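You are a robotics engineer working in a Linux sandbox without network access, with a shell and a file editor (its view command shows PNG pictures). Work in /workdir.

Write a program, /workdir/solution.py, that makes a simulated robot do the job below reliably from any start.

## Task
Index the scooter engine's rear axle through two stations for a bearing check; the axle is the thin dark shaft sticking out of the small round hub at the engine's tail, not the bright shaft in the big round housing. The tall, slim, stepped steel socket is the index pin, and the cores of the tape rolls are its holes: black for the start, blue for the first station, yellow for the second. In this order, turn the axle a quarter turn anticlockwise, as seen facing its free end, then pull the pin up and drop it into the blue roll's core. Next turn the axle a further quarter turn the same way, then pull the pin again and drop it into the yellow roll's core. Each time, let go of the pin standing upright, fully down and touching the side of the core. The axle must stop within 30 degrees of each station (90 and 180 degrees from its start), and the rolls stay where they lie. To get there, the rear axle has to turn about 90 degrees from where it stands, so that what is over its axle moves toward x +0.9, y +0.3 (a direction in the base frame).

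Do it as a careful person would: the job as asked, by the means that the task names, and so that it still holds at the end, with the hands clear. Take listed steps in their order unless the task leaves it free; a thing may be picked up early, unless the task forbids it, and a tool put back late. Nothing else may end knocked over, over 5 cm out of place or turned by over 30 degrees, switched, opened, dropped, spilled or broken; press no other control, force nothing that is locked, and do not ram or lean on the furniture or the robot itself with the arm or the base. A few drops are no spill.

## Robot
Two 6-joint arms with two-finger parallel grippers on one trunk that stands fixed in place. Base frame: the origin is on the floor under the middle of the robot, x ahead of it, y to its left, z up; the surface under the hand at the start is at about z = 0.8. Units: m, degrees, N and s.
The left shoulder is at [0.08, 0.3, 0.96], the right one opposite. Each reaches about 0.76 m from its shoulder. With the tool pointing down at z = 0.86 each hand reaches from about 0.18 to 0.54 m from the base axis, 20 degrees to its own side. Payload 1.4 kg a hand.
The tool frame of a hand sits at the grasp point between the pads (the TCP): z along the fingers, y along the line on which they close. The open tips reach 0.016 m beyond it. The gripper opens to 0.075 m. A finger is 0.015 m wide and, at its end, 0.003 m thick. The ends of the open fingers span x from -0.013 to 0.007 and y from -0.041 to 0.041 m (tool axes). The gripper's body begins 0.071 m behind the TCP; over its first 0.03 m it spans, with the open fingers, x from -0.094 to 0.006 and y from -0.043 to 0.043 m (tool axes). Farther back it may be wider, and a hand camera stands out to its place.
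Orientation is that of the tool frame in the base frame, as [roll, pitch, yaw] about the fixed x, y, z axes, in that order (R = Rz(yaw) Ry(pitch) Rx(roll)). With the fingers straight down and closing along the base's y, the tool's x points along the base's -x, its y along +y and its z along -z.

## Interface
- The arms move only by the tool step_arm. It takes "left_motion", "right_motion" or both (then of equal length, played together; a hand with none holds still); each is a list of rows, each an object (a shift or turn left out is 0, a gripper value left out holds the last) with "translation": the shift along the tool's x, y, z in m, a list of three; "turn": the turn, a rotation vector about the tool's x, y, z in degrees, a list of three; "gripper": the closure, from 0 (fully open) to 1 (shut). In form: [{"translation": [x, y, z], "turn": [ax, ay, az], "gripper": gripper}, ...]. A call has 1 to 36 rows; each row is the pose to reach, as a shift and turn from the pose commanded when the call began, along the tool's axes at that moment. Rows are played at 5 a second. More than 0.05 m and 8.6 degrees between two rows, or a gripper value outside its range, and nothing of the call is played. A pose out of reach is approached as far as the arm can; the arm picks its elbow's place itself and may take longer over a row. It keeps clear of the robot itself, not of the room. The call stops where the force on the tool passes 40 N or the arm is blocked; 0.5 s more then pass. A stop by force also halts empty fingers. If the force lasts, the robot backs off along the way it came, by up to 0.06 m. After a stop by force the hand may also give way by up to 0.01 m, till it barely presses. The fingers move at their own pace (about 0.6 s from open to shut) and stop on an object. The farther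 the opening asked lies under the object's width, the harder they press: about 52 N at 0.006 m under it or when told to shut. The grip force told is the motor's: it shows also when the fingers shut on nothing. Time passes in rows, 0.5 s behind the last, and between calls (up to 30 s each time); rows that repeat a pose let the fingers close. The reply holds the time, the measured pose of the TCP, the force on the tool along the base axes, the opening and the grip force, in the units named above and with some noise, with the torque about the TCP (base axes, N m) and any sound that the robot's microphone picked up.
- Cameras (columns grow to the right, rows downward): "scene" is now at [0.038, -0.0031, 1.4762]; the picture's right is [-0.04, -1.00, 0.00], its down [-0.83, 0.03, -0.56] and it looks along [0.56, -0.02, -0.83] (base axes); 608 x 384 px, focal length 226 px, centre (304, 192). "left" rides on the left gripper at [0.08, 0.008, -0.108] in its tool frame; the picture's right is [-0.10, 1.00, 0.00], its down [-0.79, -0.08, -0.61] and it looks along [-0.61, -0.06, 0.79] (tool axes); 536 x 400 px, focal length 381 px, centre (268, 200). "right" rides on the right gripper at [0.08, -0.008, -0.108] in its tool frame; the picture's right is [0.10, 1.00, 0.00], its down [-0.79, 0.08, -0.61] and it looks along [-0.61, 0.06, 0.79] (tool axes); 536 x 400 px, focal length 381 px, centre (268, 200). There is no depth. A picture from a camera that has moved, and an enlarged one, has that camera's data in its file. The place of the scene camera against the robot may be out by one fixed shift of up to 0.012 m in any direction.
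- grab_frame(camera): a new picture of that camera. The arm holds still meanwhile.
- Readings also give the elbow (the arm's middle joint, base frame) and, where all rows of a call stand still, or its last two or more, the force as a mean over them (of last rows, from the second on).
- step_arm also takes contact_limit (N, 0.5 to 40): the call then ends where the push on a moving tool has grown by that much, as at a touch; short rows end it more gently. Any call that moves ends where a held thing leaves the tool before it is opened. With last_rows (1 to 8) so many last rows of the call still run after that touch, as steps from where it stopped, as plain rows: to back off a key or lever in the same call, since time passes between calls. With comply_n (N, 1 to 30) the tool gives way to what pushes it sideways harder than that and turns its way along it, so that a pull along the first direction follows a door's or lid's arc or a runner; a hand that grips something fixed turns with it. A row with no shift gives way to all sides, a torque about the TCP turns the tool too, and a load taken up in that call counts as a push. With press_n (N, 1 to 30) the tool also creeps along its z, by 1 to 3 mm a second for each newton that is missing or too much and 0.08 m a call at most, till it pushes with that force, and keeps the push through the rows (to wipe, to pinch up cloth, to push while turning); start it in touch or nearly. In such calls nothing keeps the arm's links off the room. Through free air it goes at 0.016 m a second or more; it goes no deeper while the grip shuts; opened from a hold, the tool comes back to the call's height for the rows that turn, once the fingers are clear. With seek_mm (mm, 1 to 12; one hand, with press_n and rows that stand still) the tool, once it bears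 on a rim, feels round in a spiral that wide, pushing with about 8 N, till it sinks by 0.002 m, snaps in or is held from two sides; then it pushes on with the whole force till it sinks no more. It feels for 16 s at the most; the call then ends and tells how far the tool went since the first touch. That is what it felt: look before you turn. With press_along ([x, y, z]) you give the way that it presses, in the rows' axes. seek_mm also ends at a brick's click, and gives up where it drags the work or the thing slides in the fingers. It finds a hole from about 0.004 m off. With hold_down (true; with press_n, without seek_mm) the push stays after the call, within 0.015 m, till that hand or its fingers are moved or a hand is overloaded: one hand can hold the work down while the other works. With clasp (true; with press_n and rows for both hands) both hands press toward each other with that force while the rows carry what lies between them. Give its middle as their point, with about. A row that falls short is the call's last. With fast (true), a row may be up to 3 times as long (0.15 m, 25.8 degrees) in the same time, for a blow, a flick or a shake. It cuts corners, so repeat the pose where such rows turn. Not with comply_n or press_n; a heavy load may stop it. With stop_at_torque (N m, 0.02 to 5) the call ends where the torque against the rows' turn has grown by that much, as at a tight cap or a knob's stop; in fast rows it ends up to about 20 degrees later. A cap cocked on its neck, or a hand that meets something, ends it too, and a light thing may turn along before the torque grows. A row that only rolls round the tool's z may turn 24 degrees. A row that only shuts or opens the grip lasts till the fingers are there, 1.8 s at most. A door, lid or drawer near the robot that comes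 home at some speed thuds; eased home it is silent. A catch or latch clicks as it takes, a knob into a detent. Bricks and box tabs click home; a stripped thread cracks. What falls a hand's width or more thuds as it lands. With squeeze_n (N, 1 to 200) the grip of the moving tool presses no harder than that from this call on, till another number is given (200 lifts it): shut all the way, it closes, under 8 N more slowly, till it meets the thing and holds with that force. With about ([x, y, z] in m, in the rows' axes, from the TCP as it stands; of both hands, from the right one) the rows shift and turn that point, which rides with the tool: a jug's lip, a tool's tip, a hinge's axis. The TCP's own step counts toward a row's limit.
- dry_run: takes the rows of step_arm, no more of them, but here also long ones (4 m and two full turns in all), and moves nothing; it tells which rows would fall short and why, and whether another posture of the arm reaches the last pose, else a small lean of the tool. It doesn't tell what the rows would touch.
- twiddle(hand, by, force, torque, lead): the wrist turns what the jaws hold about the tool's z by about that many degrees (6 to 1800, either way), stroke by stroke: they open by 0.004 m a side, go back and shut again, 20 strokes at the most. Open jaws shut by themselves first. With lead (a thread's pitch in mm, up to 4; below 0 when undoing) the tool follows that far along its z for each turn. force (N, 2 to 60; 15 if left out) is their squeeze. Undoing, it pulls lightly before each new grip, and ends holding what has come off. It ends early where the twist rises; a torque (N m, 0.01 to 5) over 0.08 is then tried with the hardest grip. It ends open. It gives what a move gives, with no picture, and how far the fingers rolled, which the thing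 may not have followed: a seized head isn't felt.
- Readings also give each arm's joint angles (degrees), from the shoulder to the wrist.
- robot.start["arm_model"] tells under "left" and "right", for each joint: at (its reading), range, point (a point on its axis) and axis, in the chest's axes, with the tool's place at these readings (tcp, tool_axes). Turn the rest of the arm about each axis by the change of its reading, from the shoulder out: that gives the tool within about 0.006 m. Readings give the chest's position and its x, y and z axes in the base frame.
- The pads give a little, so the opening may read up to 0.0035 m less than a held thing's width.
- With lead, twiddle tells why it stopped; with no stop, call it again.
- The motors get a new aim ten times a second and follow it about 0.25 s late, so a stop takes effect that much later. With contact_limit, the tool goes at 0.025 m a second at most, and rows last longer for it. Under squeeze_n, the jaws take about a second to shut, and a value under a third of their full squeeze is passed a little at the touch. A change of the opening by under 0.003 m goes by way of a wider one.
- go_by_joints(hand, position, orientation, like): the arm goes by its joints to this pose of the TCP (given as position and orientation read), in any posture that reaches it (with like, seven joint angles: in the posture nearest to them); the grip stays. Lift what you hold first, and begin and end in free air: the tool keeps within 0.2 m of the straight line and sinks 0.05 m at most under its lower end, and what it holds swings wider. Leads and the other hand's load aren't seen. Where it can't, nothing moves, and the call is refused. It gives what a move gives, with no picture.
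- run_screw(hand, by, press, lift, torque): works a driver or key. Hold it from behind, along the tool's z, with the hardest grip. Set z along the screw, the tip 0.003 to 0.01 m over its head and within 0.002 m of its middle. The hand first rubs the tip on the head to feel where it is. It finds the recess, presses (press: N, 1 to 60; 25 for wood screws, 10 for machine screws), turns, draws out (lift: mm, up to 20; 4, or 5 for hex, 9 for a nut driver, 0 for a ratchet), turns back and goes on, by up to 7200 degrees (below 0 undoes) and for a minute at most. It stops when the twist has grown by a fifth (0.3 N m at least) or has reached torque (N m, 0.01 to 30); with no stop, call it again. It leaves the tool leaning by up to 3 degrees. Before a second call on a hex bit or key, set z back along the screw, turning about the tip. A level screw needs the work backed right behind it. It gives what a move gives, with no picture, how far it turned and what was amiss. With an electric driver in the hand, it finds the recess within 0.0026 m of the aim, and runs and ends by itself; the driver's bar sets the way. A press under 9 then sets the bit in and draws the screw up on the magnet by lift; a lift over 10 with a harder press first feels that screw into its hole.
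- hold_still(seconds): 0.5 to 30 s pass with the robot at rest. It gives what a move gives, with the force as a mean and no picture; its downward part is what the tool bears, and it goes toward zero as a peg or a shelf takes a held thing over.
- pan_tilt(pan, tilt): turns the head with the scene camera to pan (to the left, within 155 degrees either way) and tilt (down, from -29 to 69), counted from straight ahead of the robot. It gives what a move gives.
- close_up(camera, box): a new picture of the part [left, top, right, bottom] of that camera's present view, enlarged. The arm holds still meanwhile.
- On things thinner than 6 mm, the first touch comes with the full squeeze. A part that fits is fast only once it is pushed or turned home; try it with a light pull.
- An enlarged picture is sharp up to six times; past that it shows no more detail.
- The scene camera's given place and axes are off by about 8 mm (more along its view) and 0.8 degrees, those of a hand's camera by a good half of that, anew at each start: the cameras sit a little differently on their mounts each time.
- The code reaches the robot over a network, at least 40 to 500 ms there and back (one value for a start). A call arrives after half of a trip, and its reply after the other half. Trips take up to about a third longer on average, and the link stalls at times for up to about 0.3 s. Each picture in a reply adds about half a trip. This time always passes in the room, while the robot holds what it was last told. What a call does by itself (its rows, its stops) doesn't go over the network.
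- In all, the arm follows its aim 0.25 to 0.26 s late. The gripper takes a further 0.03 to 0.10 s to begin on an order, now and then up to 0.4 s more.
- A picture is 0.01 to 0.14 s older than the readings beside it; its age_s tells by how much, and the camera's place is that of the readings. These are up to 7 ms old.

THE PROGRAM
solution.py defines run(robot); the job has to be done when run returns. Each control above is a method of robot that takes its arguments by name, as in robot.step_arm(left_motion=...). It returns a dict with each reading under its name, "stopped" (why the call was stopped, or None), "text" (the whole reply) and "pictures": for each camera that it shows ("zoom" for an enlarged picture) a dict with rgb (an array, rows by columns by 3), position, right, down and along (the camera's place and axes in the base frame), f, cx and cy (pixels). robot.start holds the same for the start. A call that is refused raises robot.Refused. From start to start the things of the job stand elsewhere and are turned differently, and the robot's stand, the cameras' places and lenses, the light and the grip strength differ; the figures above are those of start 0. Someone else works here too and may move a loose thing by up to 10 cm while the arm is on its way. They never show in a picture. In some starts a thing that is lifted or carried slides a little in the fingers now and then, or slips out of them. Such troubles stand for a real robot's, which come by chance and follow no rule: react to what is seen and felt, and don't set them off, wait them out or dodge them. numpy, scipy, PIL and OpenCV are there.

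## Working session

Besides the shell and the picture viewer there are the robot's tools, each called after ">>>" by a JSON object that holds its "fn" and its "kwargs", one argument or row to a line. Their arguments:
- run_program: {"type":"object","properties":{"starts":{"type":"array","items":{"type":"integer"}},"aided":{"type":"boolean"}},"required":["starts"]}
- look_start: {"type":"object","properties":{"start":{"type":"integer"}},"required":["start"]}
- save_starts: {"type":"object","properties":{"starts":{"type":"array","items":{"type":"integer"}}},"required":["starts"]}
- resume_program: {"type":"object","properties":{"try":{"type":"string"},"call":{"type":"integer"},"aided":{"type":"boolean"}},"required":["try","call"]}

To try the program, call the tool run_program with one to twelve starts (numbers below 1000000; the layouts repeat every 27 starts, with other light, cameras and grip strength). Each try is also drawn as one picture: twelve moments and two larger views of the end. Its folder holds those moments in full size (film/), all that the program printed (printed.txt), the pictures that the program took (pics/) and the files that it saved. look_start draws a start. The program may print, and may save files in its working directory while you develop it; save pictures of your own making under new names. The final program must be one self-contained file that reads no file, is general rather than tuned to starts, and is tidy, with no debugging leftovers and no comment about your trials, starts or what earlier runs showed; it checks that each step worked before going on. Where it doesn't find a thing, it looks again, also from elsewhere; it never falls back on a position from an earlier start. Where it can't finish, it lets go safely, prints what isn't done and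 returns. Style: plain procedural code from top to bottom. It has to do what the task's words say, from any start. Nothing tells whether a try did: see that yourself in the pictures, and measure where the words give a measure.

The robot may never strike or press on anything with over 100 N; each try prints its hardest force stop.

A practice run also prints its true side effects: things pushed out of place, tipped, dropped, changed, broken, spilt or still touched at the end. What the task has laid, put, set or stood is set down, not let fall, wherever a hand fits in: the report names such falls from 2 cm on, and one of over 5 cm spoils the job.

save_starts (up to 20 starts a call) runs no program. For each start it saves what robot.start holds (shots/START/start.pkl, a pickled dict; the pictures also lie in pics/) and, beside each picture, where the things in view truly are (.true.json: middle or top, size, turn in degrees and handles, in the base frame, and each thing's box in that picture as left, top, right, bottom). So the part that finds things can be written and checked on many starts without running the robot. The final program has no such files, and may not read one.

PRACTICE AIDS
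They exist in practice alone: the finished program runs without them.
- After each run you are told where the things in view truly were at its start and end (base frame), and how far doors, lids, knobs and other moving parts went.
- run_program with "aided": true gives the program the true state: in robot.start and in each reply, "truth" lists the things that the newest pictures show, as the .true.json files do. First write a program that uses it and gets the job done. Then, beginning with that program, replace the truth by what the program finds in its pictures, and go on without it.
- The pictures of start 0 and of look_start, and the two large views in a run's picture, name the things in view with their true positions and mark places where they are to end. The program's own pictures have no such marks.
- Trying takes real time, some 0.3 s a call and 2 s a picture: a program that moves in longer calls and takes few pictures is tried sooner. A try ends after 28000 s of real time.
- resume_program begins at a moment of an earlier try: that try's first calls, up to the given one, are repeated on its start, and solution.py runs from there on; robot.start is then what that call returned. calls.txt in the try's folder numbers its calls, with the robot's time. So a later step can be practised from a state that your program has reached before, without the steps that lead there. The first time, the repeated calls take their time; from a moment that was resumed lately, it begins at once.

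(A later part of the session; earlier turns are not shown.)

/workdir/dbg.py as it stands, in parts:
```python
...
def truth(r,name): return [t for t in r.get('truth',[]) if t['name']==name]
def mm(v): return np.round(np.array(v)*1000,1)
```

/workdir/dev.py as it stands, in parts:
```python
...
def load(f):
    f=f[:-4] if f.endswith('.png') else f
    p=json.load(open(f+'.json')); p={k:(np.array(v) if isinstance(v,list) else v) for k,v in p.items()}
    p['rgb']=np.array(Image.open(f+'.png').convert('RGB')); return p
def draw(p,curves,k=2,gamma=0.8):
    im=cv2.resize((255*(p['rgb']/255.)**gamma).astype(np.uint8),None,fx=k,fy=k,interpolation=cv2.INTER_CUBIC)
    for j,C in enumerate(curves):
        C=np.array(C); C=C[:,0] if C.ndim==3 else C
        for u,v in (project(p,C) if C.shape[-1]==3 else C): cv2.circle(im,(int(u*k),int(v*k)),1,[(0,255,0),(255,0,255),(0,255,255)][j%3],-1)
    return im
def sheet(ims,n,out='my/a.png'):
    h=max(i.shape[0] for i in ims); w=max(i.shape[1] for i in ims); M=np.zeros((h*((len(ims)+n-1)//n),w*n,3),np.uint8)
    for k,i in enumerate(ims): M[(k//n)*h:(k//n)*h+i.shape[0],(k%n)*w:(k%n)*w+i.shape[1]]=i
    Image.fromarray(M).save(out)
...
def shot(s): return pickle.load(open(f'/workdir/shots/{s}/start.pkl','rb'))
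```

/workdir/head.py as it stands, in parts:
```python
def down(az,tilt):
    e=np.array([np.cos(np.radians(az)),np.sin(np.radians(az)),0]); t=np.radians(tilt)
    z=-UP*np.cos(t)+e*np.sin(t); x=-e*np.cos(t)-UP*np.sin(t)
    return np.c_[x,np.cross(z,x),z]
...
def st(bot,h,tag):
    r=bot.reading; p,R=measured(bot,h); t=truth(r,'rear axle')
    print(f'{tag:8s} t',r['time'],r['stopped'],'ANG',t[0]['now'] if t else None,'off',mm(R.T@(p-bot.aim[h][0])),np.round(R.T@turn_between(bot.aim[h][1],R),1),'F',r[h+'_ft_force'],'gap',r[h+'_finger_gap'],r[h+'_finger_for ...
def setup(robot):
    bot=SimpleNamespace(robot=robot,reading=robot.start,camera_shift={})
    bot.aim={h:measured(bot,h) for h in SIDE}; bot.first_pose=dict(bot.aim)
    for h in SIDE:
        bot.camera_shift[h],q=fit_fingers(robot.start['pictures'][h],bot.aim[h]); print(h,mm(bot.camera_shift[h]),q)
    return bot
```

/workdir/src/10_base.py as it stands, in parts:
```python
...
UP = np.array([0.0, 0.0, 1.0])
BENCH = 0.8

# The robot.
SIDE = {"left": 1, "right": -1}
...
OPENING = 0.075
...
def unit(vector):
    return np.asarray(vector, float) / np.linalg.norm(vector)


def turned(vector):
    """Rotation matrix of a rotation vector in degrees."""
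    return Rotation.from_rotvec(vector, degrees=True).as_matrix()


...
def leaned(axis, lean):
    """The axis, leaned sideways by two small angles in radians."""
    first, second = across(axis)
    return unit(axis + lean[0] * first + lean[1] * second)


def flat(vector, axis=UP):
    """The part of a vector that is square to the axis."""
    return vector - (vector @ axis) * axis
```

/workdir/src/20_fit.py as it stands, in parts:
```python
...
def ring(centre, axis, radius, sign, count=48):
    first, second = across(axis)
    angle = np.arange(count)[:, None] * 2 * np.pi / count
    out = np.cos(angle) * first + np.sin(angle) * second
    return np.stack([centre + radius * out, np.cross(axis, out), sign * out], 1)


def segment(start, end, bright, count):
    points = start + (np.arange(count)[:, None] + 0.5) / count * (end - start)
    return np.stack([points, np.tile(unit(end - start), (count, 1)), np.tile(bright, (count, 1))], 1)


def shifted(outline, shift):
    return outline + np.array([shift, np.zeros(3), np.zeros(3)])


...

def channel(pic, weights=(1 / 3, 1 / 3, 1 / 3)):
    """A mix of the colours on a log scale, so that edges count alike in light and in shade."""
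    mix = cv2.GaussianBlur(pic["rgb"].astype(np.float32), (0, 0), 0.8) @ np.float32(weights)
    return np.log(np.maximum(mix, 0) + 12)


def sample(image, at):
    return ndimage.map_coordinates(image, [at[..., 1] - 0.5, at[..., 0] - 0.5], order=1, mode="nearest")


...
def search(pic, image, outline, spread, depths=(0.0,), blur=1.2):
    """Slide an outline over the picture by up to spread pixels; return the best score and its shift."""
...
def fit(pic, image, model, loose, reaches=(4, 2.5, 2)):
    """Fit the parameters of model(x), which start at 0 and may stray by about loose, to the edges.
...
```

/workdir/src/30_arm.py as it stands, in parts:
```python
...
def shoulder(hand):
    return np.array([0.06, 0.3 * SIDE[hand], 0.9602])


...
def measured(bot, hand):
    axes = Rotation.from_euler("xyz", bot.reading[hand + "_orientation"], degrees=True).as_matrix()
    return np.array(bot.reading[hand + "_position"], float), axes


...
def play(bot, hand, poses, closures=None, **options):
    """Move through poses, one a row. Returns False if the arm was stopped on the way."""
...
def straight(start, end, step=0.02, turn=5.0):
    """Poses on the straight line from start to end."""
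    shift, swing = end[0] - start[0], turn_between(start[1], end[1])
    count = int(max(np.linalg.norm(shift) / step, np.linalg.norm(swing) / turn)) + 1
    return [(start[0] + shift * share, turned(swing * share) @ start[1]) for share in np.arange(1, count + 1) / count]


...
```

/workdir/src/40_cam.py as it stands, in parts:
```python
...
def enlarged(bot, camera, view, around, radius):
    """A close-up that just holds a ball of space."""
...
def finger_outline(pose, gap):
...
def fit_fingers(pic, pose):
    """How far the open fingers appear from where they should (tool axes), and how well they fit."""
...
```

```bash
cd /workdir && for f in dbg.py head.py body.py main.py build.sh dev.py mont.py plan.py; do echo "#### $f"; cat $f; done
```

```text
#### dbg.py

import warnings, json
warnings.simplefilter('ignore')
np.set_printoptions(precision=4,suppress=True,linewidth=220)
def DBG(*a): print('   ',*[np.round(x,3) if isinstance(x,(float,np.floating)) else x for x in a])
def truth(r,name): return [t for t in r.get('truth',[]) if t['name']==name]
def mm(v): return np.round(np.array(v)*1000,1)
#### head.py
def down(az,tilt):
    e=np.array([np.cos(np.radians(az)),np.sin(np.radians(az)),0]); t=np.radians(tilt)
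    z=-UP*np.cos(t)+e*np.sin(t); x=-e*np.cos(t)-UP*np.sin(t)
    return np.c_[x,np.cross(z,x),z]
def jmove(bot,h,pose):
    q0=joints_for(h,bot.aim[h]); q1=joints_for(h,pose); n=int(np.abs(q1-q0).max()/3.5)+2
    return play(bot,h,[pose_of(h,q0+(q1-q0)*t) for t in np.arange(1,n+1)/n])
def st(bot,h,tag):
    r=bot.reading; p,R=measured(bot,h); t=truth(r,'rear axle')
    print(f'{tag:8s} t',r['time'],r['stopped'],'ANG',t[0]['now'] if t else None,'off',mm(R.T@(p-bot.aim[h][0])),np.round(R.T@turn_between(bot.aim[h][1],R),1),'F',r[h+'_ft_force'],'gap',r[h+'_finger_gap'],r[h+'_finger_force'])
def setup(robot):
    bot=SimpleNamespace(robot=robot,reading=robot.start,camera_shift={})
    bot.aim={h:measured(bot,h) for h in SIDE}; bot.first_pose=dict(bot.aim)
    for h in SIDE:
        bot.camera_shift[h],q=fit_fingers(robot.start['pictures'][h],bot.aim[h]); print(h,mm(bot.camera_shift[h]),q)
    return bot
#### body.py
def run(robot):
    bot=setup(robot)
    pin=np.array(truth(robot.start,'deep socket')[0]['centre']); pin[2]=0.8
    rolls=[np.array(t['centre']) for t in truth(robot.start,'insulating tape')]; print(rolls)
    h='left'
    def at(foot,z):
        d=foot-shoulder(h); return np.array([foot[0],foot[1],z]),down(np.degrees(np.arctan2(d[1],d[0])),20)
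    p,R=bot.aim[h]; play(bot,h,straight((p,R),(np.array([p[0]-0.03,p[1],0.96]),R)))
    jmove(bot,h,at(pin,0.95)); settle(bot,h,at(pin,0.93),0.002)
    hand_picture(bot,h); hand_picture(bot,h,pin+0.04*UP,0.055)
    settle(bot,h,at(pin,0.9),0.002)
    hand_picture(bot,h); hand_picture(bot,h,pin+0.04*UP,0.05)
    p,R=at(pin,0.9); settle(bot,h,(p+0.04*flat(R[:,0])+0.02*UP,R),0.002)
    p2,R2=at(pin,0.92)
    d=pin-shoulder(h); az=np.degrees(np.arctan2(d[1],d[0])); e=unit(flat(d))
    play(bot,h,straight(bot.aim[h],(pin+[0,0,0.1]-0.04*e,down(az,20))))
    play(bot,h,straight(bot.aim[h],(pin+[0,0,0.09]-0.03*e,down(az,40))))
    hand_picture(bot,h); hand_picture(bot,h,pin+0.04*UP,0.05)
    play(bot,h,straight(bot.aim[h],at(pin,0.95)))
    for r in rolls[:2]:
        jmove(bot,h,at(r,0.95)); settle(bot,h,at(r,0.91),0.002)
        hand_picture(bot,h); hand_picture(bot,h,r,0.04)
#### main.py
def down(az,tilt):
    e=np.array([np.cos(np.radians(az)),np.sin(np.radians(az)),0]); t=np.radians(tilt)
    z=-UP*np.cos(t)+e*np.sin(t); x=-e*np.cos(t)-UP*np.sin(t)
    return np.c_[x,np.cross(z,x),z]
def jmove(bot,h,pose):
    q0=joints_for(h,bot.aim[h]); q1=joints_for(h,pose); n=int(np.abs(q1-q0).max()/3.5)+2
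    return play(bot,h,[pose_of(h,q0+(q1-q0)*t) for t in np.arange(1,n+1)/n])
def st(bot,h,tag):
    r=bot.reading; p,R=measured(bot,h); t=truth(r,'rear axle')
    print(f'{tag:8s} t',r['time'],r['stopped'],'ANG',t[0]['now'] if t else None,'off',mm(R.T@(p-bot.aim[h][0])),np.round(R.T@turn_between(bot.aim[h][1],R),1),'F',r[h+'_ft_force'],'gap',r[h+'_finger_gap'],r[h+'_finger_force'])
def setup(robot):
    bot=SimpleNamespace(robot=robot,reading=robot.start,camera_shift={})
    bot.aim={h:measured(bot,h) for h in SIDE}; bot.first_pose=dict(bot.aim)
    for h in SIDE:
        bot.camera_shift[h],q=fit_fingers(robot.start['pictures'][h],bot.aim[h]); print(h,mm(bot.camera_shift[h]),q)
    return bot
def run(robot):
    bot=setup(robot)
    t=truth(robot.start,'rear axle')[0]; a=unit([-0.326,0.945,0]); c=np.array(t['centre'])
    h='right'; beta=35
    bot.reading=robot.pan_tilt(pan=-10,tilt=42); sc=robot.grab_frame(camera='scene')['pictures']['scene']
    p,R=bot.aim[h]; play(bot,h,straight((p,R),(np.array([p[0]-0.03,p[1]+0.03,1.02]),R)))
    jmove(bot,h,(np.array([0.35,c[1]+0.17,1.08]),down(30,20)))
    p,R=axle_grip(c,a,100,beta)
    jmove(bot,h,(p+0.09*a+[-0.05,0,0.06],R))
    for k in range(4):
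        if k==0:
            p,R=axle_grip(c,a,85,beta); play(bot,h,straight(bot.aim[h],(p+0.05*a,R))); st(bot,h,'pre')
            c,a=fit_hub(hand_picture(bot,h),c,a,0.04)
            p,R=axle_grip(c,a,85,beta); settle(bot,h,(p+0.03*a,R),0.003)
        for i in range(4):
            c,a=fit_hub(hand_picture(bot,h),c,a,0.012); p,R=axle_grip(c,a,85,beta); m=measured(bot,h)
            print('  err',mm(R.T@(p-m[0])),turn_between(m[1],R).round(1),mm(c),a)
            if np.linalg.norm(p-m[0])<0.002: break
            settle(bot,h,(p,R)); st(bot,h,'settled')
        hand_picture(bot,h,c+0.02*a,0.02)
        slacken(bot,h); st(bot,h,'slack')
        set_fingers(bot,h,0.03,0.02,0.0,0.0,0.0); st(bot,h,'closed')
        slacken(bot,h); st(bot,h,'slack')
        r=fit_hub(hand_picture(bot,h),c,a,0.012)
        if k==0: enlarged(bot,'scene',sc,c+0.03*a,0.07)
        p,R=measured(bot,h); g=c+(AXLE_LENGTH-0.006)*a; g=axle_grip(c,a,85,beta); g=p+R@(g[1].T@(c+(AXLE_LENGTH-0.006)*a-g[0]))
        arc=lambda d:(g+turned(d*a)@(p-g),turned(d*a)@R)
        for lo in (0,15,30):
            play(bot,h,[arc(lo+d) for d in (3,6,9,12,15)]); st(bot,h,f'turn{lo+15}')
        print('  read turn',turn_between(R,measured(bot,h)[1])@a)
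        r=fit_hub(hand_picture(bot,h),c,a,0.012)
        slacken(bot,h); st(bot,h,'slack')
        set_fingers(bot,h,0.025,0.04,0.075); st(bot,h,'open')
        c,a=fit_hub(hand_picture(bot,h),c,a,0.012)
        hand_picture(bot,h,c+0.02*a,0.02)
        play(bot,h,[axle_grip(c,a,d,beta) for d in np.arange(125,84,-4)]); st(bot,h,'back')
#### build.sh
#!/bin/bash
cd /workdir; cat src/*.py dbg.py head.py body.py > solution.py
#### dev.py
import glob, pickle, os, sys, json, time
from PIL import Image
exec(''.join(open(f).read() for f in sorted(glob.glob('/workdir/src/*.py')))+open('/workdir/dbg.py').read())
def load(f):
    f=f[:-4] if f.endswith('.png') else f
    p=json.load(open(f+'.json')); p={k:(np.array(v) if isinstance(v,list) else v) for k,v in p.items()}
    p['rgb']=np.array(Image.open(f+'.png').convert('RGB')); return p
def draw(p,curves,k=2,gamma=0.8):
    im=cv2.resize((255*(p['rgb']/255.)**gamma).astype(np.uint8),None,fx=k,fy=k,interpolation=cv2.INTER_CUBIC)
    for j,C in enumerate(curves):
        C=np.array(C); C=C[:,0] if C.ndim==3 else C
        for u,v in (project(p,C) if C.shape[-1]==3 else C): cv2.circle(im,(int(u*k),int(v*k)),1,[(0,255,0),(255,0,255),(0,255,255)][j%3],-1)
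    return im
def sheet(ims,n,out='my/a.png'):
    h=max(i.shape[0] for i in ims); w=max(i.shape[1] for i in ims); M=np.zeros((h*((len(ims)+n-1)//n),w*n,3),np.uint8)
    for k,i in enumerate(ims): M[(k//n)*h:(k//n)*h+i.shape[0],(k%n)*w:(k%n)*w+i.shape[1]]=i
    Image.fromarray(M).save(out)
Ss=sorted(int(x) for x in os.listdir('/workdir/shots') if os.path.exists(f'/workdir/shots/{x}/start.pkl'))
def shot(s): return pickle.load(open(f'/workdir/shots/{s}/start.pkl','rb'))
#### mont.py
import sys
from PIL import Image,ImageDraw
out=sys.argv[1]; n=int(sys.argv[2]); fs=sys.argv[3:]
ims=[Image.open(f).convert('RGB') for f in fs]
w=max(i.width for i in ims); h=max(i.height for i in ims)
M=Image.new('RGB',(w*n,h*((len(ims)+n-1)//n)))
for k,(i,f) in enumerate(zip(ims,fs)):
    ImageDraw.Draw(i).text((4,4),f[-34:],fill=(255,0,0)); M.paste(i,((k%n)*w,(k//n)*h))
M.save(out)
#### plan.py
import numpy as np, pickle
from scipy.spatial.transform import Rotation as Rot
from kin import fk
UP=np.array([0,0,1.])
L1=0.264; L2=np.hypot(0.245,0.06); D2=np.degrees(np.arctan2(0.06,0.245))
def ik(hand,p,R):
    s=1 if hand=='left' else -1
    W=p-0.044*R[:,0]-0.1663*R[:,2]
    d=W-[0.06,0.3*s,0.9602]; az=np.arctan2(d[1],d[0])
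    e=np.array([np.cos(az),np.sin(az),0]); n=np.cross(UP,e)
    z=R[:,2]; yaw=np.arcsin(z@n)
    l=z-n*(z@n); l/=np.linalg.norm(l)
    k=np.cross(l,n)
    w=d-0.02*e-0.074*l
    r=np.linalg.norm(w); c=(r*r-L1*L1-L2*L2)/(2*L1*L2)
    if abs(c)>1: return None
    bend=np.degrees(np.arccos(c))
    q2=np.degrees(np.arctan2(w@e,w[2])-np.arctan2(L2*np.sin(np.radians(bend)),L1+L2*c))
    q4=bend+D2
    q5=np.degrees(np.arctan2(l@e,l[2]))-q2-q4; q5=(q5+180)%360-180
    x0=-k; y0=np.cross(z,x0)
    roll=np.degrees(np.arctan2(R[:,0]@y0,R[:,0]@x0))
    return np.array([-s*np.degrees(az),q2,0,q4,q5,90+s*np.degrees(yaw),-s*roll])
def grip(a,psi,beta):
    u=np.cross(a,UP); psi=np.radians(psi); b=np.radians(beta)
    xh=UP*np.cos(psi)+u*np.sin(psi)
    z=-a*np.cos(b)+xh*np.sin(b); x=xh*np.cos(b)+a*np.sin(b)
    return np.c_[x,np.cross(z,x),z]
if __name__=='__main__':
    d=pickle.load(open('shots/0/start.pkl','rb'))
    np.set_printoptions(precision=3,suppress=True)
    for h in ['left','right']:
        q=[10,30,0,70,20,60,35]; p,R=fk(d['arm_model'][h],q); print(ik(h,p,R))
    a=np.array([-0.326,0.945,0]); a/=np.linalg.norm(a)
    pts=np.array([[x,y,-0.075] for x in(-0.094,0.006) for y in(-0.045,0.045)]+[[0.098,0,-0.108],[0.08,0.02,-0.108],[0.08,-0.02,-0.108],[0.08,0,-0.09]])
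    for c in [(0.708,-0.087),(0.708,-0.137),(0.708,-0.187),(0.708,-0.237),(0.758,-0.187),(0.758,-0.287),(0.758,-0.387)]:
        G=np.array([c[0],c[1],0.909])+0.02*a
        for h in ['left','right']:
            out=[]
            for beta in range(-60,51,10):
                row=''
                for psi in range(0,360,5):
                    R=grip(a,psi,beta); q=ik(h,G,R)
                    if q is None: row+=' '; continue
                    W=G-0.044*R[:,0]-0.1663*R[:,2]
                    if q[3]<D2+20: ch='.'
                    elif abs(q[6])>108: ch='r'
                    elif not 8<q[5]<172: ch='y'
                    elif abs(q[4])>82: ch='p'
                    elif min((G+pts@R.T)[:,2].min(),W[2]-0.04)<0.83: ch='t'
                    else: ch='#'
                    row+=ch
                if '#' in row: out.append(f'{beta:4d}|{row}|')
            if out: print(c,h); print('     up                far               down              near'); print('\n'.join(out))
```

```bash
cd /workdir && ls runs/ runs/009*/pics && cat runs/009*/printed.txt && cat shots/0/pics/000_scene.true.json 2>/dev/null | head -c 3500; ls shots/0 shots/0/pics
```

```text
runs/:
002_start1
004_start1
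005_start1
006_start0
007_start0
008_start0
009_start1

runs/009_start1/pics:
000_left.json
000_left.png
000_right.json
000_right.png
000_scene.json
000_scene.png
005_left.json
005_left.png
006_zoom.json
006_zoom.png
009_left.json
009_left.png
010_zoom.json
010_zoom.png
015_left.json
015_left.png
016_zoom.json
016_zoom.png
021_left.json
021_left.png
022_zoom.json
022_zoom.png
028_left.json
028_left.png
029_zoom.json
029_zoom.png
left [-1.4 -0.3 -6.6] 0.9868421052631579
right [ 1.1 -0.1  3.3] 0.8947368421052632
[array([0.344, 0.126, 0.809]), array([0.356, 0.014, 0.809]), array([0.4  , 0.25 , 0.809])]
{"time_s": 0.0, "things": [{"name": "rear axle", "centre": [0.758, -0.287, 0.909], "handles": [[0.752, -0.272, 0.909]], "moves": "turns", "axis": [-0.33, 0.94, 0.0], "pivot": [0.76, -0.295, 0.909], "now": 0.0, "shut_open": [0.0, 360.0], "box": [359, 116, 371, 123]}, {"name": "deep socket", "centre": [0.45, 0.05, 0.84], "size": [0.024, 0.024, 0.08], "yaw": -90.0, "tilt": 0, "foot_top_z": [0.8, 0.88], "box": [277, 188, 286, 205]}, {"name": "insulating tape", "centre": [0.345, -0.037, 0.809], "size": [0.062, 0.062, 0.019], "yaw": -49.0, "tilt": 0, "foot_top_z": [0.8, 0.819], "box": [300, 219, 319, 239]}, {"name": "insulating tape", "centre": [0.378, -0.164, 0.809], "size": [0.062, 0.062, 0.019], "yaw": 148.0, "tilt": 0, "foot_top_z": [0.8, 0.819], "box": [337, 209, 356, 228]}, {"name": "centre stand", "centre": [0.412, -0.456, 0.905], "moves": "turns", "axis": [0.33, -0.94, 0.0], "pivot": [0.453, -0.451, 0.96], "now": -0.0, "shut_open": [85.0, 0.0], "box": [408, 164, 463, 240]}, {"name": "long string of old sealant", "centre": [0.504, -0.453, 0.802], "corners": [[0.536, -0.461, 0.802], [0.491, -0.426, 0.802], [0.483, -0.449, 0.802], [0.517, -0.469, 0.802]], "top_z": 0.802}, {"name":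 "short string of old sealant", "centre": [0.511, -0.448, 0.802], "corners": [[0.53, -0.443, 0.802], [0.5, -0.44, 0.802], [0.492, -0.448, 0.802], [0.517, -0.457, 0.802]], "top_z": 0.802}, {"name": "grey hose", "centre": [0.584, -0.208, 0.844], "corners": [[0.664, 0.007, 0.806], [0.664, 0.007, 0.806], [0.527, -0.412, 0.944], [0.527, -0.412, 0.944]], "top_z": 0.944, "box": [292, 156, 391, 174]}, {"name": "gearbox cover", "centre": [0.597, 0.339, 0.807], "size": [0.149, 0.101, 0.014], "yaw": -86.0, "tilt": 0, "foot_top_z": [0.8, 0.814], "box": [197, 163, 227, 184]}, {"name": "water pump pliers", "centre": [0.631, -0.434, 0.809], "size": [0.187, 0.19, 0.018], "yaw": -90.0, "tilt": 0, "foot_top_z": [0.8, 0.818]}, {"name": "insulating tape", "centre": [0.45, 0.05, 0.809], "size": [0.062, 0.062, 0.019], "yaw": -90.0, "tilt": 0, "foot_top_z": [0.8, 0.819], "box": [273, 194, 291, 212]}, {"name": "pliers handle", "centre": [0.628, -0.418, 0.81], "moves": "turns", "axis": [0.0, 0.0, -1.0], "pivot": [0.664, -0.513, 0.8], "now": -0.0, "shut_open": [-3.0, 28.0]}, {"name": "grease brush", "centre": [0.63, 0.14, 0.808], "size": [0.155, 0.03, 0.016], "yaw": 2.0, "tilt": 0, "foot_top_z": [0.8, 0.816], "handles": [[0.584, 0.138, 0.808]], "box": [255, 150, 263, 182]}, {"name": "battery pack", "centre": [0.65, 0.45, 0.822], "size": [0.072, 0.044, 0.112], "yaw": -90.0, "tilt": 90, "foot_top_z": [0.8, 0.843], "box": [164, 151, 193, 176]}, {"name": "piston", "centre": [0.67, 0.19, 0.823], "size": [0.04, 0.04, 0.045], "yaw": -70.0, "tilt": 0, "foot_top_z": [0.8, 0.845], "box": [240, 148, 253, 163]}, {"name": "scooter engine", "centre": [0.631, -0.476, 1.034], "size": [0.487, 0.37, 0.272], "yaw": -161.0, "tilt": 90, "foot_top_z": [0.848, 1.219], "box": [359, 72, 540, 182]}]}shots/0:
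pics
start.pkl

shots/0/pics:
000_left.json
000_left.png
000_left.true.json
000_right.json
000_right.png
000_right.true.json
000_scene.json
000_scene.png
000_scene.true.json
```

View /workdir/start0/pics/000_scene.png

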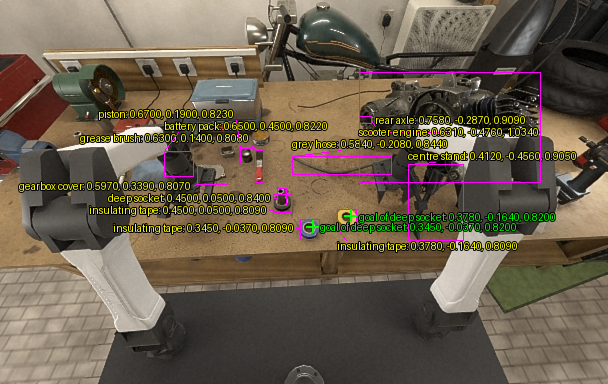

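```bash
cd /workdir && P=runs/009_start1/pics && python mont.py my/a.png 3 $P/006_zoom.png $P/010_zoom.png $P/016_zoom.png $P/009_left.png $P/022_zoom.png $P/029_zoom.png
```

```text
(no output)
```

View /workdir/my/a.png

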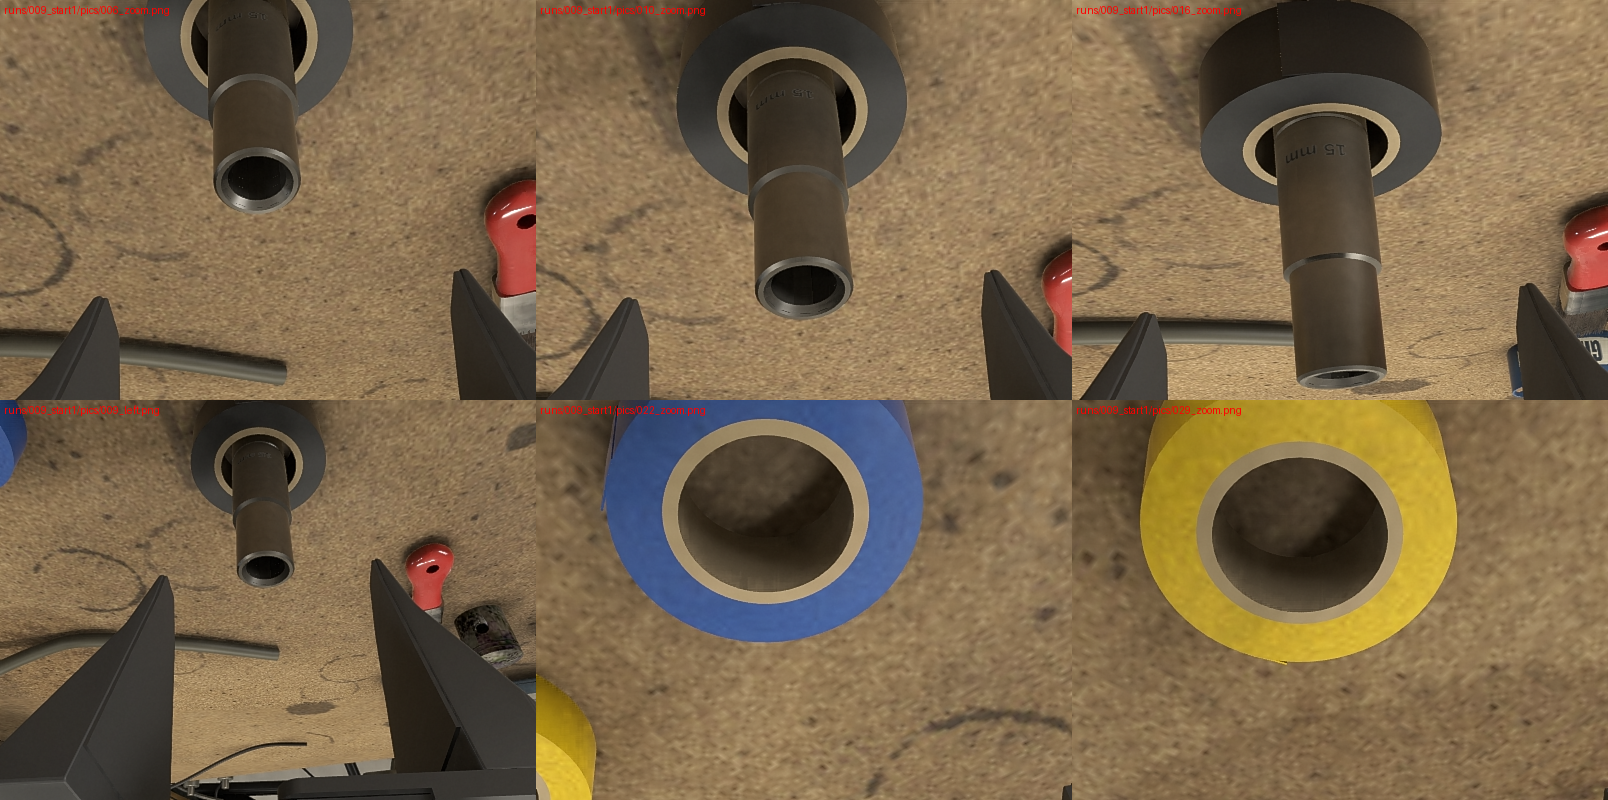

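```bash
cd /workdir && python - <<'E'
import re
s=open('src/20_fit.py').read()
old=s[s.index('def channel'):s.index('def sample')]
new='''def channel(pic, weights=GREY):
    """A mix of the colours on a log scale, so that edges count alike in any light."""
    return np.log(cv2.GaussianBlur(pic["rgb"].astype(np.float32), (0, 0), 0.8) + 12) @ np.float32(weights)


'''
s=s.replace(old,new)
s=s.replace('''def shifted(outline''','''def sides(pic, centre, axis, radius, low, high, count):
    """The two straight edges of a dark cylinder as the camera sees them."""
    sight = flat(pic["position"] - centre, axis)
    share = radius / np.linalg.norm(sight)
    parts = []
    for side in (-1, 1):
        out = share * unit(sight) + side * np.sqrt(1 - share ** 2) * np.cross(axis, unit(sight))
        parts.append(segment(centre + radius * out + low * axis, centre + radius * out + high * axis, out, count))
    return np.concatenate(parts)


def arc(pic, centre, axis, radius, sign, middle, half, count):
    """Part of a ring, reaching half degrees either way from its middle; 0 is the side toward the camera."""
    near = unit(flat(pic["position"] - centre, axis))
    angle = np.radians(middle + np.linspace(-half, half, count))[:, None]
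    out = np.cos(angle) * near + np.sin(angle) * np.cross(axis, near)
    return np.stack([centre + radius * out, np.cross(axis, out), sign * out], 1)


def shifted(outline''')
open('src/20_fit.py','w').write(s)
s=open('src/10_base.py').read()
s=s.replace("BENCH = 0.8\n","BENCH = 0.8\nGREY = (1 / 3, 1 / 3, 1 / 3)\n")
open('src/10_base.py','w').write(s)
E
cat > t4.py <<'E'
from dev import *
P='runs/009_start1/pics/'
W={'blue':(1.2,0,-0.4),'yellow':(0,-0.5,1.2),'black':(1.2,0,-0.4)}
def roll(pic,c,n,r1,r2,h=0.019,r0=0.031):
    top=c+h*n
    return np.concatenate([arc(pic,top,n,r0,1,180,95,40),ring(top,n,r1,-1),ring(top,n,r2,1),arc(pic,c,n,r0,1,0,70,30)])
ims=[]
for f,col,c in [('022_zoom','blue',[0.344,0.126,0.8]),('029_zoom','yellow',[0.356,0.014,0.8]),('010_zoom','black',[0.4,0.25,0.8]),('016_zoom','black',[0.4,0.25,0.8])]:
    p=load(P+f); c=np.array(c); im=channel(p,W[col])
    sc,sh=search(p,im,roll(p,c,UP,0.0202,0.0171),120,np.arange(-0.02,0.021,0.003),2)
    m=lambda x:roll(p,c+sh+x[:3],leaned(UP,x[3:5]),0.0202+x[5],0.0171+x[6],0.019+x[7])
    x,q=fit(p,im,m,[0.005]*3+[0.05]*2+[0.001]*3,(8,4,2.5,2))
    print(f,round(sc,2),mm(sh+x[:3]),np.degrees(x[3:5]),mm(x[5:]+[0.0202,0.0171,0.019]).round(2),x[5:]*1000,q)
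    ims.append(draw(p,[m(x)],1.5))
sheet(ims,2)
E
python t4.py
```

```text
022_zoom 0.66 [-0.2 -9.6  7.9] [2.4237 0.6159] [20.5 17.3 18.9] [ 0.2546  0.1847 -0.098 ] 0.8313253012048193
029_zoom 0.64 [-2.9 -9.5 11.7] [2.8482 0.2772] [20.3 17.1 18.6] [ 0.0687 -0.0424 -0.3616] 0.8313253012048193
010_zoom 0.5 [ 3.6 -3.5  8. ] [1.7403 1.5887] [20.5 17.2 19. ] [0.2974 0.0702 0.0225] 0.6385542168674698
016_zoom 0.59 [ 1.2 -3.9 10.6] [1.76   1.5958] [20.6 17.2 19.1] [0.3655 0.0639 0.0831] 0.7650602409638554
```

View /workdir/my/a.png

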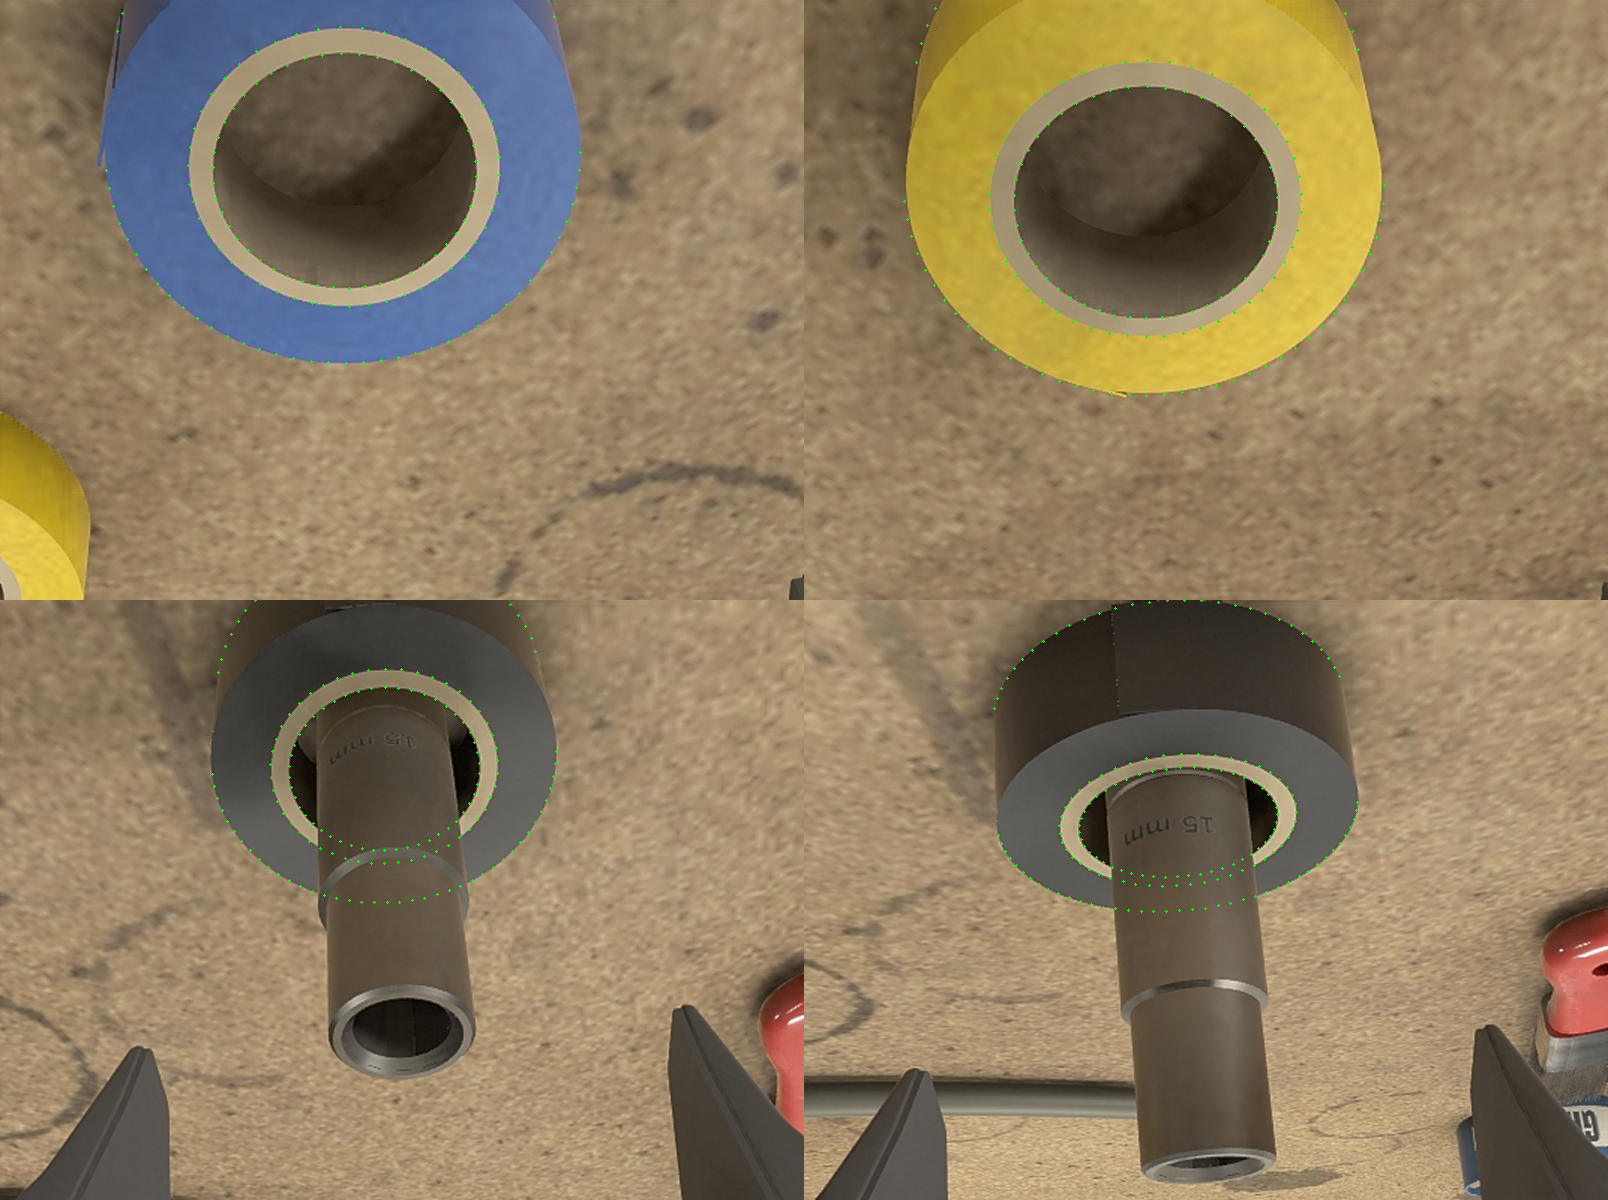

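```bash
cd /workdir && cat >> t4.py <<'E'
ims=[]
for f,col,c in [('010_zoom','black',[0.4,0.25,0.8]),('016_zoom','black',[0.4,0.25,0.8])]:
    p=load(P+f); c=np.array(c); im=channel(p,W[col])
    sc,sh=search(p,im,roll(p,c,UP,0.0204,0.0172),120,np.arange(-0.02,0.021,0.003),2)
    m=lambda x:roll(p,c+sh+x[:3],leaned(UP,x[3:5]),0.0204,0.0172)
    x,q=fit(p,im,m,[0.005]*3+[0.05]*2,(8,4,2.5,2)); c=c+sh+x[:3]; n=leaned(UP,x[3:5])
    def pin(x):
        cc=c+x[:3]; nn=leaned(n,x[3:5])
        return np.concatenate([sides(p,cc,nn,0.012+x[5],0.02,0.048,20),sides(p,cc,nn,0.0105+x[6],0.058,0.078,20),arc(p,cc+0.08*nn,nn,0.007+x[7],1,0,80,20)])
    x,q=fit(p,channel(p),pin,[0.001,0.001,0.0002,0.005,0.005,0.001,0.001,0.001],(8,4,2.5,2)); print(mm(x),q)
    cc=c+x[:3]
    im=draw(p,[pin(x),ring(cc+0.08*n,n,0.0095,1),ring(cc+0.052*n,n,0.012,1),ring(cc+0.054*n,n,0.0105,1),ring(cc+0.015*n,n,0.012,1)],3)
    ims.append(im[:,450:1150])
sheet(ims,2)
E
python t4.py
```

```text
022_zoom 0.66 [-0.2 -9.6  7.9] [2.4237 0.6159] [20.5 17.3 18.9] [ 0.2546  0.1847 -0.098 ] 0.8313253012048193
029_zoom 0.64 [-2.9 -9.5 11.7] [2.8482 0.2772] [20.3 17.1 18.6] [ 0.0687 -0.0424 -0.3616] 0.8313253012048193
010_zoom 0.5 [ 3.6 -3.5  8. ] [1.7403 1.5887] [20.5 17.2 19. ] [0.2974 0.0702 0.0225] 0.6385542168674698
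016_zoom 0.59 [ 1.2 -3.9 10.6] [1.76   1.5958] [20.6 17.2 19.1] [0.3655 0.0639 0.0831] 0.7650602409638554
[ 0.6 -0.3  0.   3.2  0.6 -0.1  0.3  1.9] 0.87
[ 0.6 -0.1  0.1 -0.2 -3.1  0.1  0.3  1.8] 0.9
```

View /workdir/my/a.png

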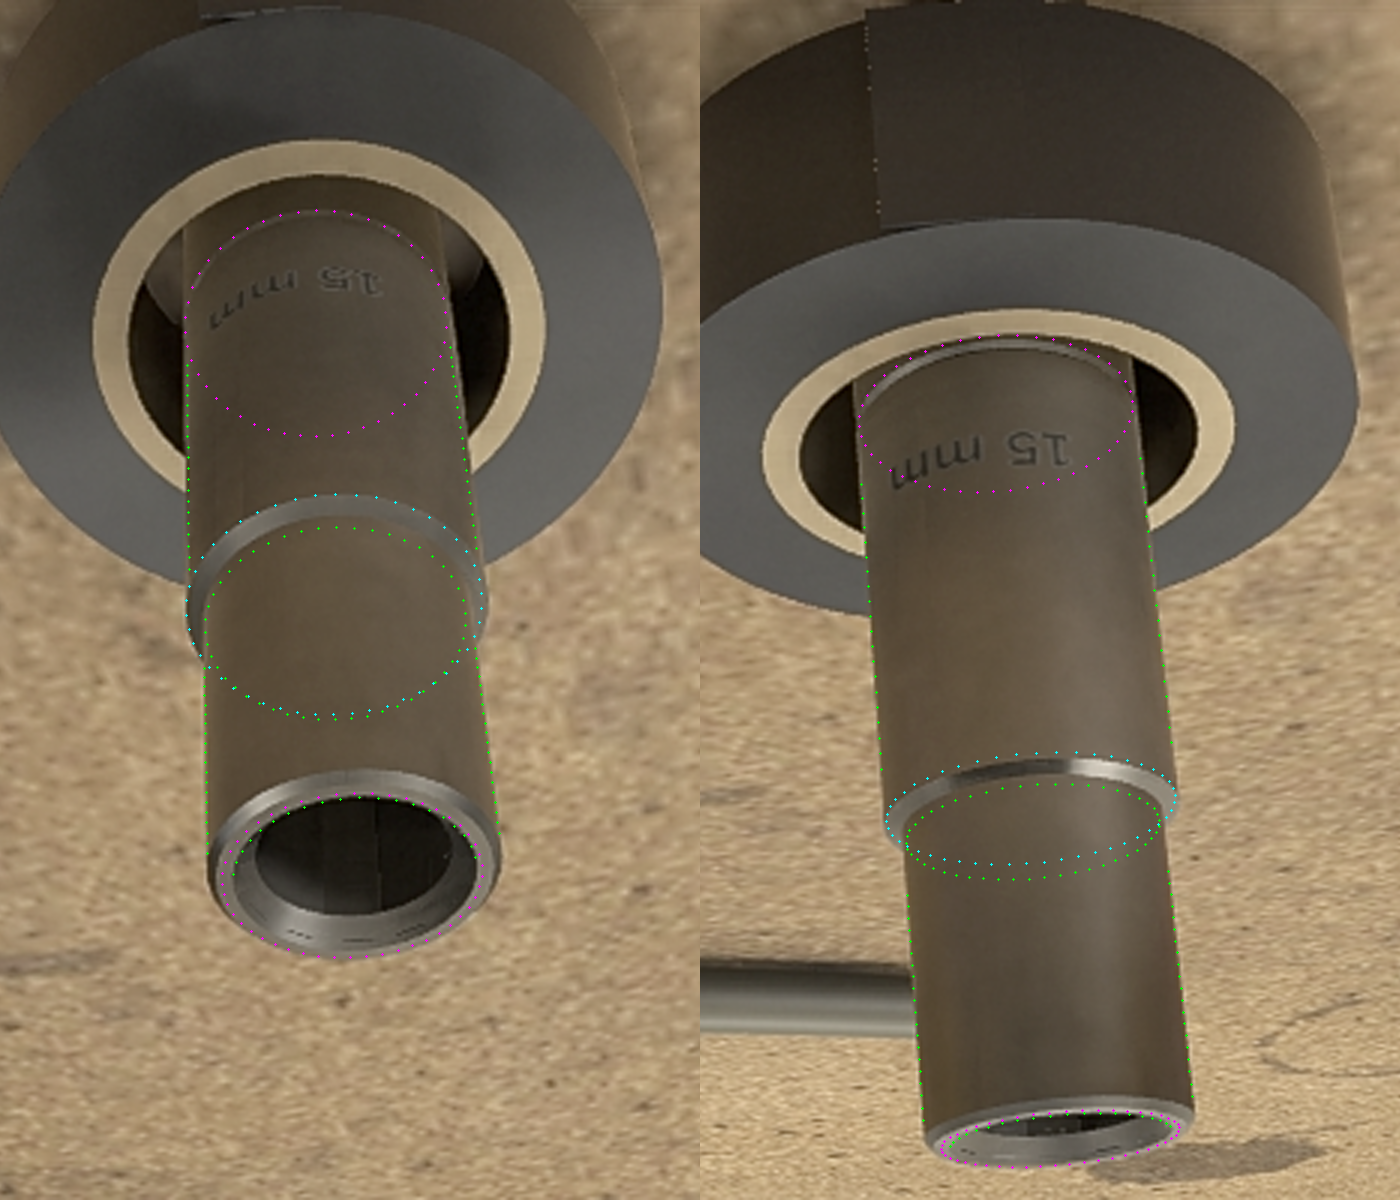

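```bash
cd /workdir && cat > t5.py <<'E'
from dev import *
import itertools
res={}
for s in Ss:
    d=shot(s); row=[]
    for h in SIDE:
        pose=(np.array(d[h+'_position']),Rotation.from_euler('xyz',d[h+'_orientation'],degrees=True).as_matrix())
        pic=d['pictures'][h]
        for w in [(1.3,0,-0.6),(1.5,0,-1.0)]:
            place,axes=pose; image=channel(pic,w)
            _, shift = search(pic, image, finger_outline(pose, OPENING), 30, np.arange(-0.02, 0.0201, 0.002))
            x, q = fit(pic, image, lambda x: finger_outline((place + shift + x[:3], turned(x[3:]) @ axes), OPENING),[0.005] * 3 + [0.3] * 3)
            row.append(f'{str(mm(axes.T@(shift+x[:3]))):22s}{q:.2f}')
    print(f'{s:3d}',' | '.join(row))
E
python t5.py
cat > body.py <<'E'
def rest(bot,h):
    p,R=measured(bot,h); d=p-shoulder(h); az=np.degrees(np.arctan2(d[1],d[0]))
    if np.linalg.norm(flat(d))>0.26:
        goal=shoulder(h)+0.24*unit(flat(d)); goal[2]=1.04
        play(bot,h,straight((p,R),(goal,down(az,10)),0.03))
def run(robot):
    bot=setup(robot)
    T=robot.start['truth']
    for h in SIDE: rest(bot,h); st(bot,h,'rest')
    bot.reading=robot.pan_tilt(pan=0,tilt=48)
    r=robot.grab_frame(camera='scene'); sc=r['pictures']['scene']
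    T=r['truth']; json.dump(T,open('truth.json','w'))
    t=truth(r,'rear axle')[0]
    enlarged(bot,'scene',sc,np.array(t['centre']),0.05)
    for t in truth(r,'insulating tape'): enlarged(bot,'scene',sc,np.array(t['centre']),0.05)
    for h in SIDE:
        print(h,fit_fingers(robot.grab_frame(camera=h)['pictures'][h],measured(bot,h)))
E
./build.sh
```

```text
  0 [-2.7  1.6 -4.2]      1.00 | [-2.7  1.6 -4.6]      1.00 | [-1.8  0.7 -0.6]      0.97 | [-1.7  0.7 -1.2]      0.99
  1 [-1.4 -0.2 -6.7]      0.99 | [-1.4 -0.2 -7. ]      1.00 | [ 1.  -0.1  3.6]      0.91 | [ 1.  -0.1  3.5]      0.92
  2 [ 4.   3.5 -2. ]      1.00 | [ 4.   3.5 -2.5]      1.00 | [ 3.3 -1.7 -4.3]      1.00 | [ 3.3 -1.7 -4.7]      1.00
  3 [-3.7 -0.5  2.7]      1.00 | [-3.5 -0.5  1.8]      0.99 | [-5.3 -1.5  1.5]      0.99 | [-5.3 -1.5  1. ]      0.97
  4 [-0.2 -4.7 -4.3]      1.00 | [-0.1 -4.6 -4.7]      1.00 | [-4.  -3.3  2.3]      1.00 | [-4.  -3.2  2. ]      1.00
  5 [-0.1  1.   3.6]      0.99 | [-0.1  1.1  3.2]      0.99 | [-1.9  4.3  4.7]      0.84 | [-1.9  4.3  4.6]      0.83
  6 [-3.9  3.  -2.7]      0.99 | [-3.9  3.  -3.1]      0.96 | [ 0.4 -1.7 -1.6]      0.88 | [ 0.5 -1.6 -1.9]      0.88
  7 [ 3.7  0.5 -1.6]      0.97 | [ 3.7  0.6 -2. ]      0.97 | [ 5.2 -6.2 -6. ]      0.87 | [ 5.2 -6.2 -6.1]      0.83
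  8 [-2.4 -0.5 -2.4]      1.00 | [-2.4 -0.4 -2.7]      1.00 | [ 0.1 -2.  -3.1]      0.84 | [ 0.1 -2.  -3.3]      0.79
  9 [ 4.4 -0.  -3.3]      1.00 | [ 4.4  0.  -3.7]      0.99 | [-3.5  2.4  5.1]      0.89 | [-3.5  2.5  4.9]      0.91
 10 [-2.7 -0.7  2.7]      0.99 | [-2.7 -0.6  2.4]      0.99 | [-5.   6.6  1.3]      0.82 | [-5.2  6.7  1.4]      0.84
 11 [ 0.1  4.9 -0.9]      1.00 | [ 0.1  4.9 -1.2]      1.00 | [ 2.8  1.8 -3. ]      0.89 | [ 2.8  1.7 -3.1]      0.93
 13 [-0.1  2.7 -2.4]      0.97 | [-0.1  2.7 -2.6]      0.97 | [-9.  -0.3  6.9]      0.86 | [-8.9 -0.3  6.5]      0.83
 14 [ 2.3 -1.9 -4. ]      0.95 | [ 2.3 -1.9 -4.5]      0.92 | [2.  1.3 1.3]         0.84 | [2.  1.3 0.9]         0.84
 15 [ 4.3  2.3 -0.6]      1.00 | [ 4.2  2.3 -1. ]      1.00 | [-1.5 -5.2  7.9]      0.97 | [-1.5 -5.3  7.4]      0.97
 16 [-0.4  4.3 -5.9]      0.95 | [-0.4  4.4 -6.2]      0.96 | [-0.2  2.  -5.3]      0.86 | [-0.2  2.  -5.5]      0.83
 17 [ 5.4  1.1 -4.3]      1.00 | [ 5.4  1.1 -4.6]      1.00 | [-2.5  1.8  3.5]      0.96 | [-2.5  1.8  3.2]      0.97
 18 [-4.1 -0.1  2.7]      1.00 | [-4.1 -0.   2.3]      1.00 | [-2.7  7.1 -8.3]      0.93 | [-2.7  7.1 -8.6]      0.97
 20 [-2.   6.7  3.4]      1.00 | [-2.   6.8  3.1]      1.00 | [ 10.8   4.4 -15.7]   0.63 | [  9.9   4.  -13.3]   0.61
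 21 [  8.1  -2.3 -13.9]   0.97 | [  8.1  -2.3 -14.1]   0.95 | [-1.9  5.2 -0.6]      0.84 | [-1.9  5.2 -0.7]      0.86
 22 [ 5.5  0.5 -7.5]      1.00 | [ 5.5  0.6 -7.7]      1.00 | [ 7.6 -7.8 -6.5]      0.87 | [ 7.6 -7.9 -6.8]      0.82
 23 [ 1.3 -2.8 -0.5]      1.00 | [ 1.3 -2.8 -0.9]      1.00 | [ 7.5 -2.3 -4.7]      0.92 | [ 7.6 -2.3 -5. ]      0.89
 24 [ 2.7  1.3 -1.2]      0.96 | [ 2.7  1.3 -1.6]      0.96 | [ 8.5  1.9 -7. ]      0.84 | [ 8.5  2.  -7.1]      0.87
 25 [5.  2.2 3.3]         1.00 | [5.  2.3 2.8]         1.00 | [-1.2  0.9  7.3]      0.99 | [-1.1  0.9  6.8]      0.99
 27 [  7.1   0.8 -14.2]   1.00 | [  7.1   0.7 -14.7]   0.97 | [-2.7  2.3 -0.4]      0.96 | [-2.7  2.3 -0.8]      0.97
 28 [-3.5 -0.3  0.2]      0.99 | [-3.4 -0.2 -0.1]      0.99 | [-1.7  0.7  3. ]      0.92 | [-1.7  0.7  2.9]      0.93
 29 [-3.6 -0.3  7.1]      1.00 | [-3.5 -0.3  6.5]      1.00 | [-1.3 -3.4 -8.5]      0.96 | [-1.2 -3.3 -8.8]      0.96
 39 [ 6.3 -1.7 -2.7]      0.93 | [ 6.3 -1.6 -2.9]      0.93 | [-0.1 -0.9 -0.1]      0.84 | [-0.1 -0.9 -0.3]      0.84
 46 [-3.3  1.   4.3]      0.96 | [-3.2  1.   4. ]      0.96 | [-6.7  4.7 -0.9]      0.82 | [-6.6  4.7 -1.1]      0.80
```

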